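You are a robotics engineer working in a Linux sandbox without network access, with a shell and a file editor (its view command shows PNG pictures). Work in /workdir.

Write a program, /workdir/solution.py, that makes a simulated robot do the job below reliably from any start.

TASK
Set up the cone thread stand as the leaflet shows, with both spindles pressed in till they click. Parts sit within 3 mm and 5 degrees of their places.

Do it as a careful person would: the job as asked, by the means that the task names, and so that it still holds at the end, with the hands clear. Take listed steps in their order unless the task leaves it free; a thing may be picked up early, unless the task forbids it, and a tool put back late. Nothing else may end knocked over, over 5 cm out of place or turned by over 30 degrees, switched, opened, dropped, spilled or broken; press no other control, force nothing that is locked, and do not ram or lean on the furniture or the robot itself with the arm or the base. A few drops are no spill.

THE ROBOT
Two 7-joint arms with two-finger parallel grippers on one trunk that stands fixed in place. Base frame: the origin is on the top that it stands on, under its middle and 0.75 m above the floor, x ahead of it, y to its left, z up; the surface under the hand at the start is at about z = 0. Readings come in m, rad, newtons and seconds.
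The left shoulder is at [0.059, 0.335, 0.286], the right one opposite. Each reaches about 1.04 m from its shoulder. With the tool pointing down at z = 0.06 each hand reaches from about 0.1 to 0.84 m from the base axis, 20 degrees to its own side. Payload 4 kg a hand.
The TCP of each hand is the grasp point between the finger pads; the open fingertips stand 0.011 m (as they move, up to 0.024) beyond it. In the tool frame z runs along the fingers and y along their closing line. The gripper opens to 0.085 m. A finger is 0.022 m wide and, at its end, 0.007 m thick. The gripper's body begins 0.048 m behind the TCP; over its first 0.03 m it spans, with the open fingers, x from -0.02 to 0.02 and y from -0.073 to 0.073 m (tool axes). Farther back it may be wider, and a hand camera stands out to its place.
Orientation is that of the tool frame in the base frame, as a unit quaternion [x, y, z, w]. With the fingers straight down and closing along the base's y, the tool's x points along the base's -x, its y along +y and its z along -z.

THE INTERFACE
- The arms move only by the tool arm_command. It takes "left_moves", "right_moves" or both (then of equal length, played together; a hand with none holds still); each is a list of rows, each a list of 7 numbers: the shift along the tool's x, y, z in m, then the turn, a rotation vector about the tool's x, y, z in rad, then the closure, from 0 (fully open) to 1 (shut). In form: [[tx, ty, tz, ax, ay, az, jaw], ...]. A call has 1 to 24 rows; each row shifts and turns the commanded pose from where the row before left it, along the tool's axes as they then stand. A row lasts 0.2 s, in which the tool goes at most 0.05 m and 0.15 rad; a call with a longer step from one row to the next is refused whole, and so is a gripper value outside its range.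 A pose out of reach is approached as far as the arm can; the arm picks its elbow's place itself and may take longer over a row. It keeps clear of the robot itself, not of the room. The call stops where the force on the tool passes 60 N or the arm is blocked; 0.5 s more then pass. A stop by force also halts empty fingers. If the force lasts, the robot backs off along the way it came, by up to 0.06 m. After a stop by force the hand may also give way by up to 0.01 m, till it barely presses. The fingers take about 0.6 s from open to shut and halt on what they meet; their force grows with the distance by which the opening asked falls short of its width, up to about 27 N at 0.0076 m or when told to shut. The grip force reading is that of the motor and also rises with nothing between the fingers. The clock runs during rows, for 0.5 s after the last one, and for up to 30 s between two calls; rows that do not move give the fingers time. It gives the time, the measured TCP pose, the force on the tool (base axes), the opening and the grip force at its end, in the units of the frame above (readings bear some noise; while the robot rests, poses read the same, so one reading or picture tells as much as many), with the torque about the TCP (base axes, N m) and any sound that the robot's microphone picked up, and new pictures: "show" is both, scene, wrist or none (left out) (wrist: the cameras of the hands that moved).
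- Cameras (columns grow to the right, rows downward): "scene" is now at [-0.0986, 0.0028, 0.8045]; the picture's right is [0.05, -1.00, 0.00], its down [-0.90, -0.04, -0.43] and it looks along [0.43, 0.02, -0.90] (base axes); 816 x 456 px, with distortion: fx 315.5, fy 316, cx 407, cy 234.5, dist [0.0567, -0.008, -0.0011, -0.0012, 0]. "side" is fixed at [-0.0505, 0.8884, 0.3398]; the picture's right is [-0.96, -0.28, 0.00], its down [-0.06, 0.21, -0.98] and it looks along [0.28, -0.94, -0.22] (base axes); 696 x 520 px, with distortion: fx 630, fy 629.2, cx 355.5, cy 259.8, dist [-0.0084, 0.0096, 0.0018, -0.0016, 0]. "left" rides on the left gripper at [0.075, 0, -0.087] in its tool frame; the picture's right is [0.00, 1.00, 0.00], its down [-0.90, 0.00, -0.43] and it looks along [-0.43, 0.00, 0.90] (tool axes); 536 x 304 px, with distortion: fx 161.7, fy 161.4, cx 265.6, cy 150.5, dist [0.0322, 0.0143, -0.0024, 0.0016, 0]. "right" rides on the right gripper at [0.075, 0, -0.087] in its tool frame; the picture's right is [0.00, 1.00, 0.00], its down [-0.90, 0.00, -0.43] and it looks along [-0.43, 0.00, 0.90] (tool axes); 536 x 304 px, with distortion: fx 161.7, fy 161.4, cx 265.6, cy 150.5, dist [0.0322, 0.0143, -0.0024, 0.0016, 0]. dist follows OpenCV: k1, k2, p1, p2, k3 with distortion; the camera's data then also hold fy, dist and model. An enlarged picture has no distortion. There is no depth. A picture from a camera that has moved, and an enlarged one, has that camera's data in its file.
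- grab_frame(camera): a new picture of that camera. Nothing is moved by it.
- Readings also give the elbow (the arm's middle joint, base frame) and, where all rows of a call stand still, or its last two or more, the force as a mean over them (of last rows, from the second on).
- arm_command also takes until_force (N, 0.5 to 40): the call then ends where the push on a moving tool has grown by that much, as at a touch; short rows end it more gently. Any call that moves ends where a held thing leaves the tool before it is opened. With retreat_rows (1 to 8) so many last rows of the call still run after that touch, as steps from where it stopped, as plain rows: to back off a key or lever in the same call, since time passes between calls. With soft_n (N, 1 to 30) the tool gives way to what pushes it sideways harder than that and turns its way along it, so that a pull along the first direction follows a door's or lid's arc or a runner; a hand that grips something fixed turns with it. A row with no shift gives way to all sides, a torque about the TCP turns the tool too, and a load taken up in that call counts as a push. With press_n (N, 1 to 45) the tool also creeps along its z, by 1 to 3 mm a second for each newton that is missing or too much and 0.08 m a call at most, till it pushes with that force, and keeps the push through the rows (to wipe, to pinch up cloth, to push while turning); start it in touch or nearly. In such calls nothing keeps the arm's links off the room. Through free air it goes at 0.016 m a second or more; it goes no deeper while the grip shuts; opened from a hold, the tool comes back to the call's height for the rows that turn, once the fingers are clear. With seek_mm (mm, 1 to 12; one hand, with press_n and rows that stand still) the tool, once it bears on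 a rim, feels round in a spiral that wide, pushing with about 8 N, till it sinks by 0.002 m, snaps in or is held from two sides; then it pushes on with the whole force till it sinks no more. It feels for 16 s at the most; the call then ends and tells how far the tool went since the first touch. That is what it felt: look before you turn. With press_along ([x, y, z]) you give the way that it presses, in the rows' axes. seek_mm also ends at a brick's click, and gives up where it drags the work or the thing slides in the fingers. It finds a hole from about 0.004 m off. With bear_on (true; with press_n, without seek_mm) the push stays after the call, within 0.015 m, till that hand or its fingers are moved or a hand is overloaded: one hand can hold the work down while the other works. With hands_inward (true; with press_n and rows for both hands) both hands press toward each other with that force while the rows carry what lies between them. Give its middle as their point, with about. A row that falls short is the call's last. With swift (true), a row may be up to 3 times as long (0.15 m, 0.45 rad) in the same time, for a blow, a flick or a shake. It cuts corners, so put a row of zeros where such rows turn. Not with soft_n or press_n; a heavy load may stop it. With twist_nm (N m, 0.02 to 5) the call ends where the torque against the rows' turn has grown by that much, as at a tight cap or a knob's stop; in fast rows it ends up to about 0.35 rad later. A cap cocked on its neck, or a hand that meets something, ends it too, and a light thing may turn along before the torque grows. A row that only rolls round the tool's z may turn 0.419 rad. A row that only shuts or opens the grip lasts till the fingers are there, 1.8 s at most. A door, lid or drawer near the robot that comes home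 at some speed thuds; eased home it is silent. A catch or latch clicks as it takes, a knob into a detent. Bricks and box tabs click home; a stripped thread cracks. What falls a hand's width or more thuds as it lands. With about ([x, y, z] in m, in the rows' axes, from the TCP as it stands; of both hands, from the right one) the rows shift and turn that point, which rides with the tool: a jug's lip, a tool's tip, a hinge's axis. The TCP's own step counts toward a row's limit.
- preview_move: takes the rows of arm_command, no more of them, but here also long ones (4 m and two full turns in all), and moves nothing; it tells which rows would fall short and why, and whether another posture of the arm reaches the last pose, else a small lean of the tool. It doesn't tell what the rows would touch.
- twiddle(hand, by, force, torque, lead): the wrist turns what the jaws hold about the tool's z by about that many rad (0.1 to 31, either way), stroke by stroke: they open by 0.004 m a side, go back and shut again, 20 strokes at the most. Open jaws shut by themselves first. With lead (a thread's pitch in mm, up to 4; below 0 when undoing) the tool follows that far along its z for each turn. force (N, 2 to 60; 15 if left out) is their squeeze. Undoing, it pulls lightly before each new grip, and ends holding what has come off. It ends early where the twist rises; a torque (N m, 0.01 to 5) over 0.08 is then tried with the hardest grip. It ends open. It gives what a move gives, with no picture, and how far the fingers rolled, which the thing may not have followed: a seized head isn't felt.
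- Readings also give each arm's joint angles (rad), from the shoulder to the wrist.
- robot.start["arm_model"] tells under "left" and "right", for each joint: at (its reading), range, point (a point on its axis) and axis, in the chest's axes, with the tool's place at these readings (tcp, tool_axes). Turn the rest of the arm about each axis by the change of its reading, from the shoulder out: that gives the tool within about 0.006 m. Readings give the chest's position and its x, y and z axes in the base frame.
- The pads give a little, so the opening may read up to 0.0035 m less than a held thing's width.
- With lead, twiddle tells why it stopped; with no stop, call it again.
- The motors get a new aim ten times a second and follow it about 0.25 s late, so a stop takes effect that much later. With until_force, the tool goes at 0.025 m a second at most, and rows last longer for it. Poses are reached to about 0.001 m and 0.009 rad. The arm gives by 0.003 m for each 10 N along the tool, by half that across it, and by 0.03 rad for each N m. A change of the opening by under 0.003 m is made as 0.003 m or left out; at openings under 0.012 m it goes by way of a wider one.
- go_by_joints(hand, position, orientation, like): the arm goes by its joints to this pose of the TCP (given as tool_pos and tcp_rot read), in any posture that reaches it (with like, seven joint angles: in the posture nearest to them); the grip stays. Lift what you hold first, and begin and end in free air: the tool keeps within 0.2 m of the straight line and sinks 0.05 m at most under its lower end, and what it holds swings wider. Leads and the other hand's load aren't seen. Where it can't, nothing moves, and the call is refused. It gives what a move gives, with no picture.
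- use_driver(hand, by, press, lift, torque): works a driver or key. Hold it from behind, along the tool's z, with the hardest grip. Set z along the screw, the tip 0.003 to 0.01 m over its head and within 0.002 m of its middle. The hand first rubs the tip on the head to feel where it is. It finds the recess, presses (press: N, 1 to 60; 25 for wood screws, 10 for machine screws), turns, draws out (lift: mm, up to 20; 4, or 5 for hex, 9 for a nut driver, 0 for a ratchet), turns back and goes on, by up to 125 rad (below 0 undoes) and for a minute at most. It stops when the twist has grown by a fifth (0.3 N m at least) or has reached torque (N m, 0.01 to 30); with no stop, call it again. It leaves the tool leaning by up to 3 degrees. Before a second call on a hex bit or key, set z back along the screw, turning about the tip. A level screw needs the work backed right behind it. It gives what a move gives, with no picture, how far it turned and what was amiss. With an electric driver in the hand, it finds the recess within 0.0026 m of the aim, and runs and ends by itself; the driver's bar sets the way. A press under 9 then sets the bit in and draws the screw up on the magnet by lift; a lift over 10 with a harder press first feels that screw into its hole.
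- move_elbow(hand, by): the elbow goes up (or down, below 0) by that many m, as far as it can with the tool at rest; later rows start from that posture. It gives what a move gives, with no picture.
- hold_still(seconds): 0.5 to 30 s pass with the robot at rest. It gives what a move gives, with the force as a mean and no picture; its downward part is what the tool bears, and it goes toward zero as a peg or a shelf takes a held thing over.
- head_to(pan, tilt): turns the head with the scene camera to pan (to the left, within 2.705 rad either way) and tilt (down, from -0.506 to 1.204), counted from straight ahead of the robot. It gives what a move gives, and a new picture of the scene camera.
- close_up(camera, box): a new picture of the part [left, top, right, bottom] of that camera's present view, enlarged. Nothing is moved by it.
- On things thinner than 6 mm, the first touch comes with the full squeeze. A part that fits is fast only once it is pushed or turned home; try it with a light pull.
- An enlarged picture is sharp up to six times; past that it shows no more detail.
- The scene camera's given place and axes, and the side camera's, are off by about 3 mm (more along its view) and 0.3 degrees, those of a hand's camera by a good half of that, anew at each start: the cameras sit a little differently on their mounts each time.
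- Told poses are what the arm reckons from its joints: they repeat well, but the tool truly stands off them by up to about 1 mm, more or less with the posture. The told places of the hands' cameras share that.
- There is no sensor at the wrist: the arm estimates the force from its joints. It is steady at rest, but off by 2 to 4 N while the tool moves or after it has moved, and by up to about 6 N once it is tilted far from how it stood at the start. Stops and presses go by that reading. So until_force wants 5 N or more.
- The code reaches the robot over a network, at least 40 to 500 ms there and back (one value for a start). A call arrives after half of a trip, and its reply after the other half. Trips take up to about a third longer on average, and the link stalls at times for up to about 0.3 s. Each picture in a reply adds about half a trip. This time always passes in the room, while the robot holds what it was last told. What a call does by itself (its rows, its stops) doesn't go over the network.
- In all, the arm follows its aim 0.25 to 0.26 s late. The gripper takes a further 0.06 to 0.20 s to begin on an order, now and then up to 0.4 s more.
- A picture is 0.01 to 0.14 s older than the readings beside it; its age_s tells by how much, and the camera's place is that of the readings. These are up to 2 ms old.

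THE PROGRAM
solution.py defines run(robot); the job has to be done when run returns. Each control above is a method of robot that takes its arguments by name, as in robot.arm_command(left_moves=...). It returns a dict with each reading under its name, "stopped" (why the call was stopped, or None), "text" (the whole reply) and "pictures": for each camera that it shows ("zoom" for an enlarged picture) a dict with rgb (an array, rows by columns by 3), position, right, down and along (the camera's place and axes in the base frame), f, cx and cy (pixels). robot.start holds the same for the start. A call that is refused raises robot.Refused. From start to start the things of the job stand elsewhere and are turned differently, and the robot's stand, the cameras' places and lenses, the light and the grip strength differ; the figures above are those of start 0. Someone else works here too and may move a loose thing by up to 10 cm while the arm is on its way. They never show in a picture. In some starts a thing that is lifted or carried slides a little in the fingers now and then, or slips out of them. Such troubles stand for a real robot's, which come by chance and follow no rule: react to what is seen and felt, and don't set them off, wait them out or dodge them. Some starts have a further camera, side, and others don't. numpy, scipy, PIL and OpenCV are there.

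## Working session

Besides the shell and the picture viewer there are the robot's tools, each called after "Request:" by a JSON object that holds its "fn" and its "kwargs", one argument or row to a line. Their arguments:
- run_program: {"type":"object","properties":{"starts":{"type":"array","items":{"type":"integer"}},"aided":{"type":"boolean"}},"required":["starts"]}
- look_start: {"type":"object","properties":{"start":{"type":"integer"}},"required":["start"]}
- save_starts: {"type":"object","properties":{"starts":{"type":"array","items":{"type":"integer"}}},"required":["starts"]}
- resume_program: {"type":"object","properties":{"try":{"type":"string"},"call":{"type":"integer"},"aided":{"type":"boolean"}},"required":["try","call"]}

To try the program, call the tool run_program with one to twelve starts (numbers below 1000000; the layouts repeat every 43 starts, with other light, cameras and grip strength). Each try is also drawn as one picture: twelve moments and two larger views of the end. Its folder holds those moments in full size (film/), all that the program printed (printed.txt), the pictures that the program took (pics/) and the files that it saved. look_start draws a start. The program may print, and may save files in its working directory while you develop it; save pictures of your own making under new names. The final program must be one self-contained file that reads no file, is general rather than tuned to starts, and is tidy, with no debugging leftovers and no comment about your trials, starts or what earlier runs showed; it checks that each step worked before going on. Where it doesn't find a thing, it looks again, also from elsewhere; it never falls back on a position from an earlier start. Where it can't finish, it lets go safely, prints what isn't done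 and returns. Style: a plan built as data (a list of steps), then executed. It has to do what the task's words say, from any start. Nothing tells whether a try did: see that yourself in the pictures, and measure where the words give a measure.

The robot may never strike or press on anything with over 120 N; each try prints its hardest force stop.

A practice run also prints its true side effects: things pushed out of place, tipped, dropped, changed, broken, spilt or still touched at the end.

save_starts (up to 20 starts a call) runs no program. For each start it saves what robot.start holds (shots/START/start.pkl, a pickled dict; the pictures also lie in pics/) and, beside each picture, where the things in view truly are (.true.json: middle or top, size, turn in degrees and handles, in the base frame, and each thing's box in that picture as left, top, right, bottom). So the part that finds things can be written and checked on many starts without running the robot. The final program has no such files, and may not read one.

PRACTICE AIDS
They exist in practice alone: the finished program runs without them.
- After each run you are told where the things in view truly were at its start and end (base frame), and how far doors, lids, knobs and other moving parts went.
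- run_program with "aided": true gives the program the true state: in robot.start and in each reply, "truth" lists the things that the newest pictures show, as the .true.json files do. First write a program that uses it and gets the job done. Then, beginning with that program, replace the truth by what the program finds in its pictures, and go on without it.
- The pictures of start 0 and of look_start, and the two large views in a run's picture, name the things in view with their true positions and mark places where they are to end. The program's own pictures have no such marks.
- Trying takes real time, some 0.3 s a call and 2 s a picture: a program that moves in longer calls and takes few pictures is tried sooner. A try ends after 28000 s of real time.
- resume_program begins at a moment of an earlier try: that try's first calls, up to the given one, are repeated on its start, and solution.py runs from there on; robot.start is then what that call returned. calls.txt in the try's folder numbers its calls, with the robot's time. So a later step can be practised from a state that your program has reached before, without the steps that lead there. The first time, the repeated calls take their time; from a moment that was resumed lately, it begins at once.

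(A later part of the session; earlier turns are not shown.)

View /tmp/m1.png

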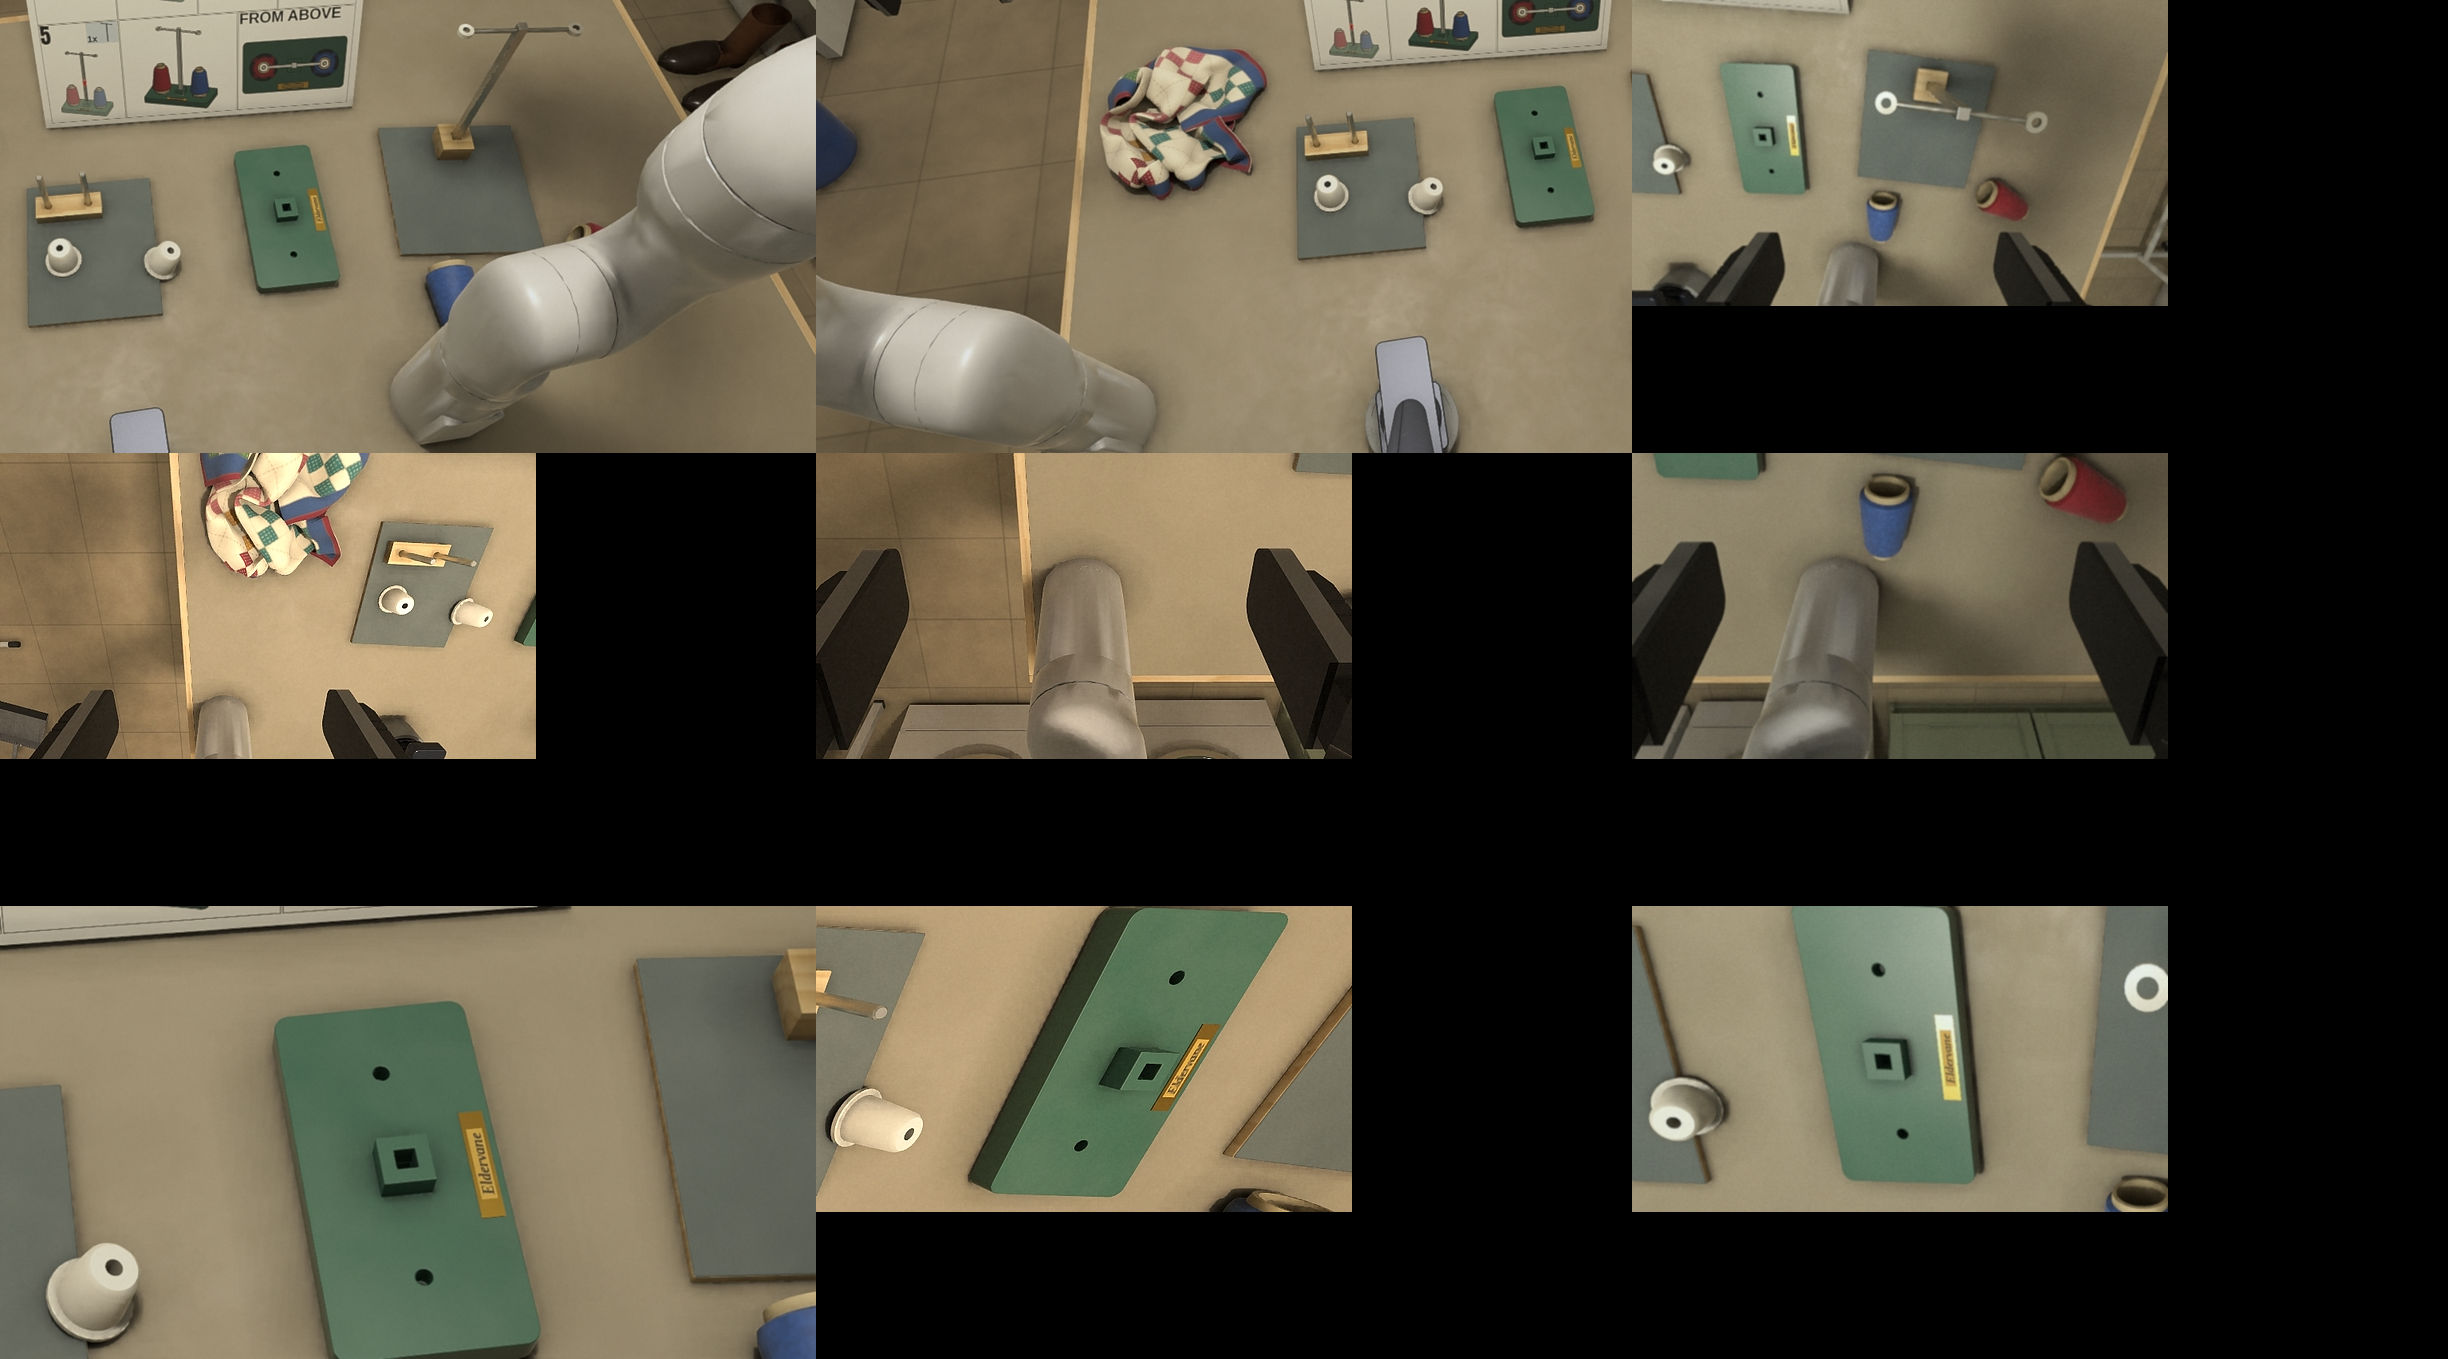

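Request:
{"fn": "run_program", "kwargs": {
  "starts": [0,5,11,12,16,20,24,29,32,36,38,41],
  "aided": true
}}

```text
start 0: the program ran to its end; ended at 13 s after 14 calls; force stops 0; side effects: none; picture: runs/010_start0/film.png
truly, at the start (base frame, m): thread stand base middle [0.286, 0.059, 0.017], turned -107.0 degrees; cone holder middle [0.176, 0.29, 0.027], turned 155.0 degrees; thread cone middle [0.069, -0.235, 0.043], turned 147.0 degrees; cone holder middle [0.288, 0.242, 0.027], turned -79.0 degrees; thread cone middle [0.254, -0.159, 0.051], turned -34.0 degrees; guide mast middle [0.315, -0.195, 0.121], turned -90.0 degrees; spindle middle [0.31, 0.335, 0.051], turned -90.0 degrees; spindle middle [0.31, 0.285, 0.051], turned -90.0 degrees; thread stand leaflet middle [0.533, 0.166, 0.133], turned -89.0 degrees; thread cone board middle [0.255, -0.195, 0.017], turned -90.0 degrees; spindle board middle [0.255, 0.285, 0.012], turned -90.0 degrees
truly, at the end (base frame, m): thread stand base middle [0.286, 0.059, 0.017], turned -107.0 degrees; cone holder middle [0.176, 0.29, 0.027], turned 155.0 degrees; thread cone middle [0.069, -0.235, 0.043], turned 147.0 degrees; cone holder middle [0.288, 0.242, 0.027], turned -79.0 degrees; thread cone middle [0.254, -0.159, 0.051], turned -34.0 degrees; guide mast middle [0.315, -0.195, 0.121], turned -90.0 degrees; spindle middle [0.31, 0.335, 0.051], turned -90.0 degrees; spindle middle [0.31, 0.285, 0.051], turned -90.0 degrees; thread stand leaflet middle [0.533, 0.166, 0.133], turned -89.0 degrees; spindle board middle [0.255, 0.285, 0.012], turned -90.0 degrees; doll quilt middle [0.384, 0.514, 0.021], its own corners [[0.357, 0.55, 0.001], [0.293, 0.418, 0.013], [0.444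, 0.426, 0.001], [0.398, 0.603, 0.005]], 28% lying open; thread cone board middle [0.255, -0.195, 0.017], turned -90.0 degrees
[] [[-0.319, -0.047, -0.291, 1.702, -0.017, 1.489, 0.031], [-0.354, -0.035, -0.103, 1.693, -0.005, 1.48, 0.25]]

start 5: the program ran to its end; ended at 14 s after 14 calls; force stops 0; side effects: none; picture: runs/010_start5/film.png
truly, at the start (base frame, m): thread stand base middle [0.235, 0.025, 0.017], turned 113.0 degrees; cone holder middle [0.396, 0.133, 0.019], turned -93.0 degrees; thread cone middle [0.236, -0.324, 0.051], turned 151.0 degrees; cone holder middle [0.234, 0.207, 0.025], turned 111.0 degrees; thread cone middle [0.16, -0.096, 0.023], turned -162.0 degrees; guide mast middle [0.354, -0.253, 0.121], turned -91.0 degrees; spindle middle [0.378, 0.31, 0.051], turned -82.0 degrees; spindle middle [0.386, 0.26, 0.051], turned -82.0 degrees; thread stand leaflet middle [0.546, -0.105, 0.133], turned -93.0 degrees; spindle board middle [0.331, 0.252, 0.012], turned -82.0 degrees; thread cone board middle [0.294, -0.253, 0.017], turned -91.0 degrees; doll quilt middle [0.434, 0.464, 0.021], its own corners [[0.407, 0.5, 0.001], [0.343, 0.368, 0.013], [0.494, 0.375, 0.001], [0.448, 0.553, 0.005]], 28% lying open
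truly, at the end (base frame, m): thread stand base middle [0.235, 0.025, 0.017], turned 113.0 degrees; cone holder middle [0.396, 0.133, 0.019], turned -93.0 degrees; thread cone middle [0.236, -0.324, 0.051], turned 151.0 degrees; cone holder middle [0.234, 0.207, 0.025], turned 111.0 degrees; thread cone middle [0.16, -0.096, 0.023], turned -162.0 degrees; guide mast middle [0.354, -0.253, 0.121], turned -91.0 degrees; spindle middle [0.378, 0.31, 0.051], turned -82.0 degrees; spindle middle [0.386, 0.26, 0.051], turned -82.0 degrees; spindle board middle [0.331, 0.252, 0.012], turned -82.0 degrees; doll quilt middle [0.434, 0.464, 0.021], its own corners [[0.407, 0.5, 0.001], [0.343, 0.368, 0.013], [0.494, 0.375, 0.001], [0.448, 0.553, 0.005]], 28% lying open; thread cone board middle [0.294, -0.253, 0.017], turned -91.0 degrees
[] [[-0.244, -0.051, -0.218, 1.705, -0.016, 1.487, 0.028], [-0.99, -0.026, -0.714, 1.676, -0.021, 1.485, 0.278]]

start 11: the program ran to its end; ended at 15 s after 14 calls; force stops 0; side effects: none; picture: runs/010_start11/film.png
truly, at the start (base frame, m): thread stand base middle [0.183, -0.18, 0.017], turned 104.0 degrees; cone holder middle [0.222, 0.054, 0.027], turned 61.0 degrees; thread cone middle [0.185, -0.483, 0.051], turned 10.0 degrees; cone holder middle [0.3, -0.011, 0.027], turned 63.0 degrees; thread cone middle [0.277, -0.411, 0.051], turned 115.0 degrees; guide mast middle [0.334, -0.439, 0.121], turned -87.0 degrees; spindle middle [0.31, 0.085, 0.051], turned -90.0 degrees; spindle middle [0.31, 0.035, 0.051], turned -90.0 degrees; thread stand leaflet middle [0.521, -0.252, 0.133], turned -95.0 degrees; thread cone board middle [0.274, -0.442, 0.017], turned -87.0 degrees; spindle board middle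 [0.255, 0.035, 0.012], turned -90.0 degrees; doll quilt middle [0.384, 0.264, 0.021], its own corners [[0.357, 0.3, 0.001], [0.293, 0.168, 0.013], [0.444, 0.176, 0.001], [0.398, 0.353, 0.005]], 28% lying open
truly, at the end (base frame, m): thread stand base middle [0.183, -0.18, 0.017], turned 104.0 degrees; cone holder middle [0.222, 0.054, 0.027], turned 61.0 degrees; thread cone middle [0.185, -0.483, 0.051], turned 10.0 degrees; cone holder middle [0.3, -0.011, 0.027], turned 63.0 degrees; thread cone middle [0.277, -0.411, 0.051], turned 115.0 degrees; guide mast middle [0.334, -0.439, 0.121], turned -87.0 degrees; spindle middle [0.31, 0.085, 0.051], turned -90.0 degrees; spindle middle [0.31, 0.035, 0.051], turned -90.0 degrees; doll quilt middle [0.384, 0.264, 0.021], its own corners [[0.357, 0.3, 0.001], [0.293, 0.168, 0.013], [0.444, 0.176, 0.001], [0.398, 0.353, 0.005]], 28% lying open; thread stand leaflet middle [0.521, -0.252, 0.133], turned -95.0 degrees; thread cone board middle [0.274, -0.442, 0.017], turned -87.0 degrees
[] [[0.293, -0.066, 0.281, 1.717, 0.014, 1.491, -0.014], [0.251, -0.056, 0.456, 1.707, 0.028, 1.482, 0.201]]

start 12: the program ran to its end; ended at 16 s after 14 calls; force stops 0; side effects: none; picture: runs/010_start12/film.png
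truly, at the start (base frame, m): thread stand base middle [0.305, -0.191, 0.017], turned 21.0 degrees; cone holder middle [0.269, 0.169, 0.027], turned 124.0 degrees; thread cone middle [0.238, -0.564, 0.023], turned -21.0 degrees; cone holder middle [0.275, -0.006, 0.023], turned 30.0 degrees; thread cone middle [0.306, -0.327, 0.051], turned 117.0 degrees; guide mast middle [0.363, -0.393, 0.121], turned -89.0 degrees; spindle middle [0.36, 0.135, 0.051], turned -94.0 degrees; spindle middle [0.356, 0.085, 0.051], turned -94.0 degrees; thread cone board middle [0.303, -0.395, 0.017], turned -89.0 degrees; thread stand leaflet middle [0.537, -0.221, 0.133], turned -89.0 degrees; spindle board middle [0.302, 0.088, 0.012], turned -94.0 degrees
truly, at the end (base frame, m): thread stand base middle [0.305, -0.191, 0.017], turned 21.0 degrees; cone holder middle [0.269, 0.169, 0.027], turned 124.0 degrees; thread cone middle [0.238, -0.564, 0.023], turned -21.0 degrees; cone holder middle [0.275, -0.006, 0.023], turned 30.0 degrees; thread cone middle [0.306, -0.327, 0.051], turned 117.0 degrees; guide mast middle [0.363, -0.393, 0.121], turned -89.0 degrees; spindle middle [0.36, 0.135, 0.051], turned -94.0 degrees; spindle middle [0.356, 0.085, 0.051], turned -94.0 degrees; doll quilt middle [0.434, 0.314, 0.021], its own corners [[0.407, 0.35, 0.001], [0.343, 0.218, 0.013], [0.494, 0.225, 0.001], [0.448, 0.403, 0.005]], 28% lying open; thread cone board middle [0.303, -0.395, 0.017], turned -89.0 degrees; thread stand leaflet middle [0.537, -0.221, 0.133], turned -89.0 degrees; spindle board middle [0.302, 0.088, 0.012], turned -94.0 degrees
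[] [[0.48, -0.073, 0.45, 1.721, 0.03, 1.487, -0.035], [0.264, -0.051, 0.48, 1.7, 0.023, 1.489, 0.218]]

start 16: the program crashed; ended at 8 s after 11 calls; force stops 0; side effects: none; picture: runs/010_start16/film.png
truly, at the start (base frame, m): thread stand base middle [0.219, -0.227, 0.017], turned 69.0 degrees; cone holder middle [0.328, -0.061, 0.023], turned -98.0 degrees; thread cone middle [0.158, -0.617, 0.023], turned -30.0 degrees; cone holder middle [0.245, -0.003, 0.027], turned 46.0 degrees; thread cone middle [0.183, -0.408, 0.051], turned 161.0 degrees; guide mast middle [0.315, -0.445, 0.121], turned -90.0 degrees; spindle middle [0.31, 0.085, 0.051], turned -90.0 degrees; spindle middle [0.31, 0.035, 0.051], turned -90.0 degrees; thread stand leaflet middle [0.513, -0.174, 0.133], turned -98.0 degrees; thread cone board middle [0.255, -0.445, 0.017], turned -90.0 degrees; spindle board middle [0.255, 0.035, 0.012], turned -90.0 degrees
truly, at the end (base frame, m): thread stand base middle [0.219, -0.227, 0.017], turned 69.0 degrees; cone holder middle [0.328, -0.061, 0.023], turned -98.0 degrees; thread cone middle [0.158, -0.617, 0.023], turned -30.0 degrees; cone holder middle [0.245, -0.003, 0.027], turned 46.0 degrees; thread cone middle [0.183, -0.408, 0.051], turned 161.0 degrees; guide mast middle [0.315, -0.445, 0.121], turned -90.0 degrees; spindle middle [0.31, 0.085, 0.051], turned -90.0 degrees; spindle middle [0.31, 0.035, 0.051], turned -90.0 degrees; thread stand leaflet middle [0.513, -0.174, 0.133], turned -98.0 degrees; thread cone board middle [0.255, -0.445, 0.017], turned -90.0 degrees
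['left hand out of reach, approached as far as the arm can: row 1 (row 1: joint 6 at its end (1 is at the shoulder); short by 0.008 m and 0.052 rad)'] [[0.705, 1.019, -0.243, 0.051, 0.236, 2.07, 2.396], [-0.374, 0.286, 0.36, 1.328, -0.099, 1.545, -2.342]]
Traceback (most recent call last):
  File "solution.py", line 202, in run
    try: go(b,robot)
         ~~^^^^^^^^^
  File "solution.py", line 241, in go
    for h in HANDS: b.zoom(h,t['centre'],0.11,t['name'])
                    ~~~~~~^^^^^^^^^^^^^^^^^^^^^^^^^^^^^^
  File "solution.py", line 195, in zoom
    o=s.r.close_up(camera=cam,box=[int(round(b)) for b in box]); z=o['pictures']['zoom']
Refused: -68 is not a number from 0 to 304

start 20: the program ran to its end; ended at 13 s after 14 calls; force stops 0; side effects: none; picture: runs/010_start20/film.png
truly, at the start (base frame, m): thread stand base middle [0.263, 0.158, 0.017], turned 155.0 degrees; cone holder middle [0.25, 0.383, 0.027], turned -159.0 degrees; thread cone middle [0.092, -0.213, 0.043], turned 144.0 degrees; cone holder middle [0.149, 0.331, 0.019], turned -164.0 degrees; thread cone middle [0.216, -0.001, 0.051], turned -176.0 degrees; guide mast middle [0.304, -0.076, 0.121], turned -90.0 degrees; spindle middle [0.294, 0.445, 0.051], turned -71.0 degrees; spindle middle [0.31, 0.398, 0.051], turned -71.0 degrees; doll quilt middle [0.384, 0.614, 0.021], its own corners [[0.357, 0.65, 0.001], [0.293, 0.518, 0.013], [0.444, 0.526, 0.001], [0.398, 0.703, 0.005]], 28% lying open; thread stand leaflet middle [0.518, 0.079, 0.133], turned -85.0 degrees; spindle board middle [0.258, 0.38, 0.012], turned -71.0 degrees; thread cone board middle [0.244, -0.076, 0.017], turned -90.0 degrees
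truly, at the end (base frame, m): thread stand base middle [0.263, 0.158, 0.017], turned 155.0 degrees; cone holder middle [0.25, 0.383, 0.027], turned -159.0 degrees; thread cone middle [0.092, -0.213, 0.043], turned 144.0 degrees; cone holder middle [0.149, 0.331, 0.019], turned -164.0 degrees; thread cone middle [0.216, -0.001, 0.051], turned -176.0 degrees; guide mast middle [0.304, -0.076, 0.121], turned -90.0 degrees; spindle middle [0.294, 0.445, 0.051], turned -71.0 degrees; spindle middle [0.31, 0.398, 0.051], turned -71.0 degrees; spindle board middle [0.258, 0.38, 0.012], turned -71.0 degrees; thread stand leaflet middle [0.518, 0.079, 0.133], turned -85.0 degrees
[] [[-0.037, -0.056, -0.026, 1.709, -0.005, 1.485, 0.009], [0.389, -0.059, 0.602, 1.707, 0.028, 1.485, 0.209]]

start 24: the program ran to its end; ended at 14 s after 14 calls; force stops 0; side effects: none; picture: runs/010_start24/film.png
truly, at the start (base frame, m): thread stand base middle [0.263, -0.159, 0.017], turned -179.0 degrees; cone holder middle [0.21, 0.075, 0.027], turned -40.0 degrees; thread cone middle [0.26, -0.391, 0.051], turned -90.0 degrees; cone holder middle [0.338, 0.086, 0.027], turned 143.0 degrees; thread cone middle [0.242, -0.223, 0.038], turned 55.0 degrees; guide mast middle [0.365, -0.345, 0.121], turned -90.0 degrees; spindle middle [0.344, 0.201, 0.051], turned -87.0 degrees; spindle middle [0.346, 0.151, 0.051], turned -87.0 degrees; thread stand leaflet middle [0.561, -0.094, 0.133], turned -89.0 degrees; thread cone board middle [0.305, -0.345, 0.017], turned -90.0 degrees; spindle board middle [0.291, 0.148, 0.012], turned -87.0 degrees
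truly, at the end (base frame, m): thread stand base middle [0.263, -0.159, 0.017], turned -179.0 degrees; cone holder middle [0.21, 0.075, 0.027], turned -40.0 degrees; thread cone middle [0.26, -0.391, 0.051], turned -90.0 degrees; cone holder middle [0.338, 0.086, 0.027], turned 143.0 degrees; thread cone middle [0.242, -0.223, 0.038], turned 55.0 degrees; guide mast middle [0.365, -0.345, 0.121], turned -90.0 degrees; spindle middle [0.344, 0.201, 0.051], turned -87.0 degrees; spindle middle [0.346, 0.151, 0.051], turned -87.0 degrees; doll quilt middle [0.434, 0.364, 0.021], its own corners [[0.407, 0.4, 0.001], [0.343, 0.268, 0.013], [0.494, 0.275, 0.001], [0.448, 0.453, 0.005]], 28% lying open; thread cone board middle [0.305, -0.345, 0.017], turned -90.0 degrees; spindle board middle [0.291, 0.148, 0.012], turned -87.0 degrees
[] [[0.105, -0.056, 0.101, 1.712, 0.005, 1.487, -0.007], [-0.168, -0.04, 0.072, 1.696, 0.002, 1.482, 0.236]]

start 29: the program ran to its end; ended at 15 s after 14 calls; force stops 0; side effects: none; picture: runs/010_start29/film.png
truly, at the start (base frame, m): thread stand base middle [0.245, 0.021, 0.017], turned -80.0 degrees; cone holder middle [0.27, 0.249, 0.027], turned 138.0 degrees; thread cone middle [0.189, -0.419, 0.023], turned 152.0 degrees; cone holder middle [0.407, 0.213, 0.024], turned -90.0 degrees; thread cone middle [0.256, -0.1, 0.034], turned -167.0 degrees; guide mast middle [0.369, -0.248, 0.121], turned -89.0 degrees; spindle middle [0.359, 0.298, 0.051], turned -92.0 degrees; spindle middle [0.357, 0.248, 0.051], turned -92.0 degrees; thread stand leaflet middle [0.581, 0.026, 0.133], turned -89.0 degrees; thread cone board middle [0.309, -0.249, 0.017], turned -89.0 degrees; spindle board middle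 [0.302, 0.25, 0.012], turned -92.0 degrees
truly, at the end (base frame, m): thread stand base middle [0.245, 0.021, 0.017], turned -80.0 degrees; cone holder middle [0.27, 0.249, 0.027], turned 138.0 degrees; thread cone middle [0.189, -0.419, 0.023], turned 152.0 degrees; cone holder middle [0.407, 0.213, 0.024], turned -90.0 degrees; thread cone middle [0.256, -0.1, 0.034], turned -167.0 degrees; guide mast middle [0.369, -0.248, 0.121], turned -89.0 degrees; spindle middle [0.359, 0.298, 0.051], turned -92.0 degrees; spindle middle [0.357, 0.248, 0.051], turned -92.0 degrees; spindle board middle [0.302, 0.25, 0.012], turned -92.0 degrees; doll quilt middle [0.434, 0.464, 0.021], its own corners [[0.407, 0.5, 0.001], [0.343, 0.368, 0.013], [0.494, 0.375, 0.001], [0.448, 0.553, 0.005]], 28% lying open; thread cone board middle [0.309, -0.249, 0.017], turned -89.0 degrees
[] [[0.108, -0.058, 0.108, 1.712, 0.002, 1.487, -0.002], [-1.157, -0.028, -0.869, 1.674, -0.026, 1.484, 0.288]]

start 32: the program ran to its end; ended at 17 s after 14 calls; force stops 0; side effects: none; picture: runs/010_start32/film.png
truly, at the start (base frame, m): thread stand base middle [0.228, -0.165, 0.017], turned -60.0 degrees; cone holder middle [0.374, 0.028, 0.027], turned -76.0 degrees; thread cone middle [0.151, -0.424, 0.023], turned -133.0 degrees; cone holder middle [0.202, 0.086, 0.023], turned 83.0 degrees; thread cone middle [0.17, -0.324, 0.023], turned 87.0 degrees; guide mast middle [0.377, -0.448, 0.121], turned -106.0 degrees; spindle middle [0.363, 0.145, 0.051], turned -86.0 degrees; spindle middle [0.366, 0.095, 0.051], turned -86.0 degrees; thread stand leaflet middle [0.545, -0.028, 0.133], turned -93.0 degrees; thread cone board middle [0.319, -0.431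, 0.017], turned -106.0 degrees; spindle board middle [0.312, 0.092, 0.012], turned -86.0 degrees
truly, at the end (base frame, m): thread stand base middle [0.228, -0.165, 0.017], turned -60.0 degrees; cone holder middle [0.374, 0.028, 0.027], turned -76.0 degrees; thread cone middle [0.151, -0.424, 0.023], turned -133.0 degrees; cone holder middle [0.202, 0.086, 0.023], turned 83.0 degrees; thread cone middle [0.17, -0.324, 0.023], turned 87.0 degrees; guide mast middle [0.377, -0.448, 0.121], turned -106.0 degrees; spindle middle [0.363, 0.145, 0.051], turned -86.0 degrees; spindle middle [0.366, 0.095, 0.051], turned -86.0 degrees; doll quilt middle [0.434, 0.314, 0.021], its own corners [[0.407, 0.35, 0.001], [0.343, 0.218, 0.013], [0.494, 0.225, 0.001], [0.448, 0.403, 0.005]], 28% lying open; thread cone board middle [0.319, -0.431, 0.017], turned -106.0 degrees; spindle board middle [0.312, 0.092, 0.012], turned -86.0 degrees
[] [[0.805, -0.105, 0.733, 1.733, 0.065, 1.487, -0.08], [-0.072, -0.038, 0.161, 1.693, 0.01, 1.489, 0.229]]

start 36: the program ran to its end; ended at 13 s after 14 calls; force stops 0; side effects: none; picture: runs/010_start36/film.png
truly, at the start (base frame, m): thread stand base middle [0.232, 0.11, 0.017], turned 178.0 degrees; cone holder middle [0.347, 0.268, 0.027], turned 1.0 degrees; thread cone middle [0.097, -0.239, 0.043], turned 18.0 degrees; cone holder middle [0.225, 0.306, 0.024], turned 21.0 degrees; thread cone middle [0.224, 0.015, 0.023], turned 168.0 degrees; guide mast middle [0.368, -0.147, 0.121], turned -90.0 degrees; spindle middle [0.388, 0.389, 0.051], turned -91.0 degrees; spindle middle [0.387, 0.339, 0.051], turned -91.0 degrees; thread cone board middle [0.308, -0.146, 0.017], turned -90.0 degrees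; spindle board middle [0.332, 0.34, 0.012], turned -91.0 degrees; thread stand leaflet middle [0.567, 0.162, 0.133], turned -88.0 degrees; doll quilt middle [0.434, 0.564, 0.021], its own corners [[0.407, 0.6, 0.001], [0.343, 0.468, 0.013], [0.494, 0.475, 0.001], [0.448, 0.653, 0.005]], 28% lying open
truly, at the end (base frame, m): thread stand base middle [0.232, 0.11, 0.017], turned 178.0 degrees; cone holder middle [0.347, 0.268, 0.027], turned 1.0 degrees; thread cone middle [0.097, -0.239, 0.043], turned 18.0 degrees; cone holder middle [0.225, 0.306, 0.024], turned 21.0 degrees; thread cone middle [0.224, 0.015, 0.023], turned 168.0 degrees; guide mast middle [0.368, -0.147, 0.121], turned -90.0 degrees; spindle middle [0.388, 0.389, 0.051], turned -91.0 degrees; spindle middle [0.387, 0.339, 0.051], turned -91.0 degrees; spindle board middle [0.332, 0.34, 0.012], turned -91.0 degrees; thread stand leaflet middle [0.567, 0.162, 0.133], turned -88.0 degrees; doll quilt middle [0.434, 0.564, 0.021], its own corners [[0.407, 0.6, 0.001], [0.343, 0.468, 0.013], [0.494, 0.475, 0.001], [0.448, 0.653, 0.005]], 28% lying open; thread cone board middle [0.308, -0.146, 0.017], turned -90.0 degrees
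[] [[1.133, -0.155, 0.984, 1.733, 0.131, 1.496, -0.166], [-0.236, -0.037, 0.01, 1.693, -0.002, 1.485, 0.246]]

start 38: the program ran to its end; ended at 13 s after 14 calls; force stops 0; side effects: none; picture: runs/010_start38/film.png
truly, at the start (base frame, m): thread stand base middle [0.297, 0.123, 0.017], turned 27.0 degrees; cone holder middle [0.256, 0.428, 0.024], turned -110.0 degrees; thread cone middle [0.097, -0.185, 0.043], turned 131.0 degrees; cone holder middle [0.255, 0.333, 0.027], turned -138.0 degrees; thread cone middle [0.294, -0.06, 0.051], turned 146.0 degrees; guide mast middle [0.371, -0.14, 0.121], turned -93.0 degrees; spindle middle [0.354, 0.389, 0.051], turned -89.0 degrees; spindle middle [0.354, 0.339, 0.051], turned -89.0 degrees; thread cone board middle [0.311, -0.136, 0.017], turned -93.0 degrees; thread stand leaflet middle [0.546, 0.177, 0.133], turned -94.0 degrees; doll quilt middle [0.434, 0.564, 0.021], its own corners [[0.407, 0.6, 0.001], [0.343, 0.468, 0.013], [0.494, 0.475, 0.001], [0.448, 0.653, 0.005]], 28% lying open; spindle board middle [0.299, 0.338, 0.012], turned -89.0 degrees
truly, at the end (base frame, m): thread stand base middle [0.297, 0.123, 0.017], turned 27.0 degrees; cone holder middle [0.256, 0.428, 0.024], turned -110.0 degrees; thread cone middle [0.097, -0.185, 0.043], turned 131.0 degrees; cone holder middle [0.255, 0.333, 0.027], turned -138.0 degrees; thread cone middle [0.294, -0.06, 0.051], turned 146.0 degrees; guide mast middle [0.371, -0.14, 0.121], turned -93.0 degrees; spindle middle [0.354, 0.389, 0.051], turned -89.0 degrees; spindle middle [0.354, 0.339, 0.051], turned -89.0 degrees; spindle board middle [0.299, 0.338, 0.012], turned -89.0 degrees; thread stand leaflet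 middle [0.546, 0.177, 0.133], turned -94.0 degrees; doll quilt middle [0.434, 0.564, 0.021], its own corners [[0.407, 0.6, 0.001], [0.343, 0.468, 0.013], [0.494, 0.475, 0.001], [0.448, 0.653, 0.005]], 28% lying open; thread cone board middle [0.311, -0.136, 0.017], turned -93.0 degrees
[] [[0.543, -0.077, 0.499, 1.723, 0.038, 1.487, -0.044], [0.197, -0.054, 0.414, 1.707, 0.021, 1.482, 0.211]]

start 41: the program ran to its end; ended at 13 s after 14 calls; force stops 0; side effects: none; picture: runs/010_start41/film.png
truly, at the start (base frame, m): thread stand base middle [0.325, 0.053, 0.017], turned -2.0 degrees; cone holder middle [0.206, 0.243, 0.023], turned -54.0 degrees; thread cone middle [0.049, -0.212, 0.043], turned -148.0 degrees; cone holder middle [0.413, 0.409, 0.024], turned -1.0 degrees; thread cone middle [0.274, -0.117, 0.051], turned -169.0 degrees; guide mast middle [0.365, -0.145, 0.121], turned -90.0 degrees; spindle middle [0.364, 0.387, 0.051], turned -87.0 degrees; spindle middle [0.366, 0.337, 0.051], turned -87.0 degrees; spindle board middle [0.311, 0.334, 0.012], turned -87.0 degrees; doll quilt middle [0.434, 0.564, 0.021], its own corners [[0.407, 0.6, 0.001], [0.343, 0.468, 0.013], [0.494, 0.476, 0.001], [0.448, 0.653, 0.005]], 28% lying open; thread cone board middle [0.305, -0.145, 0.017], turned -90.0 degrees; thread stand leaflet middle [0.578, 0.033, 0.133], turned -88.0 degrees
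truly, at the end (base frame, m): thread stand base middle [0.325, 0.053, 0.017], turned -2.0 degrees; cone holder middle [0.206, 0.243, 0.023], turned -54.0 degrees; thread cone middle [0.049, -0.212, 0.043], turned -148.0 degrees; cone holder middle [0.413, 0.409, 0.024], turned -1.0 degrees; thread cone middle [0.274, -0.117, 0.051], turned -169.0 degrees; guide mast middle [0.365, -0.145, 0.121], turned -90.0 degrees; spindle middle [0.364, 0.387, 0.051], turned -87.0 degrees; spindle middle [0.366, 0.337, 0.051], turned -87.0 degrees; spindle board middle [0.311, 0.334, 0.012], turned -87.0 degrees; doll quilt middle [0.434, 0.564, 0.021], its own corners [[0.407, 0.6, 0.001], [0.343, 0.468, 0.013], [0.494, 0.476, 0.001], [0.448, 0.653, 0.005]], 28% lying open; thread cone board middle [0.305, -0.145, 0.017], turned -90.0 degrees
[] [[0.543, -0.084, 0.501, 1.728, 0.038, 1.484, -0.045], [0.0, -0.042, 0.236, 1.698, 0.005, 1.487, 0.23]]
```

```bash
cd /workdir
python3 - <<'E'
import pickle
d=pickle.load(open('runs/009_start27/log.pkl','rb'))
print(d['start']['truth'] if not isinstance(d['start']['truth'],dict) else d['start']['truth'].keys())
E
```

```text
[{'name': 'thread stand base', 'centre': [0.311, -0.215, 0.017], 'size': [0.196, 0.1, 0.034], 'yaw': -2.0, 'tilt': 0, 'foot_top_z': [0.0, 0.034]}, {'name': 'cone holder', 'centre': [0.292, 0.065, 0.027], 'size': [0.044, 0.042, 0.037], 'yaw': 146.0, 'tilt': 0, 'foot_top_z': [0.008, 0.045]}, {'name': 'thread cone', 'centre': [0.196, -0.589, 0.023], 'size': [0.054, 0.052, 0.085], 'yaw': -47.0, 'tilt': 96, 'foot_top_z': [-0.016, 0.061]}, {'name': 'cone holder', 'centre': [0.271, -0.058, 0.024], 'size': [0.044, 0.042, 0.037], 'yaw': -152.0, 'tilt': 20, 'foot_top_z': [-0.003, 0.052]}, {'name': 'thread cone', 'centre': [0.165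, -0.385, 0.023], 'size': [0.054, 0.052, 0.085], 'yaw': 81.0, 'tilt': 96, 'foot_top_z': [-0.019, 0.064]}, {'name': 'guide mast', 'centre': [0.381, -0.456, 0.121], 'size': [0.132, 0.014, 0.225], 'yaw': -97.0, 'tilt': 0, 'foot_top_z': [0.008, 0.233]}, {'name': 'spindle', 'centre': [0.363, 0.076, 0.051], 'size': [0.008, 0.008, 0.085], 'yaw': -93.0, 'tilt': 0, 'foot_top_z': [0.008, 0.093]}, {'name': 'spindle', 'centre': [0.36, 0.026, 0.051], 'size': [0.008, 0.008, 0.085], 'yaw': -93.0, 'tilt': 0, 'foot_top_z': [0.008, 0.093]}, {'name': 'thread stand leaflet', 'centre': [0.578, -0.144, 0.133], 'size': [0.42, 0.193, 0.265], 'yaw': -94.0, 'tilt': 0, 'foot_top_z': [0.0, 0.265]}, {'name': 'thread cone board', 'centre': [0.321, -0.448, 0.017], 'size': [0.18, 0.19, 0.034], 'yaw': -97.0, 'tilt': 0, 'foot_top_z': [0.0, 0.034]}, {'name': 'spindle board', 'centre': [0.305, 0.029, 0.012], 'size': [0.16, 0.19, 0.024], 'yaw': -93.0, 'tilt': 0, 'foot_top_z': [0.0, 0.024]}, {'name': 'doll quilt', 'centre': [0.434, 0.264, 0.021], 'corners': [[0.541, 0.169, 0.01], [0.516, 0.341, 0.001], [0.34, 0.318, 0.025], [0.343, 0.168, 0.013]], 'top_z': 0.063, 'own_corners': [[0.407, 0.3, 0.001], [0.343, 0.168, 0.013], [0.494, 0.176, 0.001], [0.448, 0.353, 0.005]], 'lies_open': 0.28}]
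```

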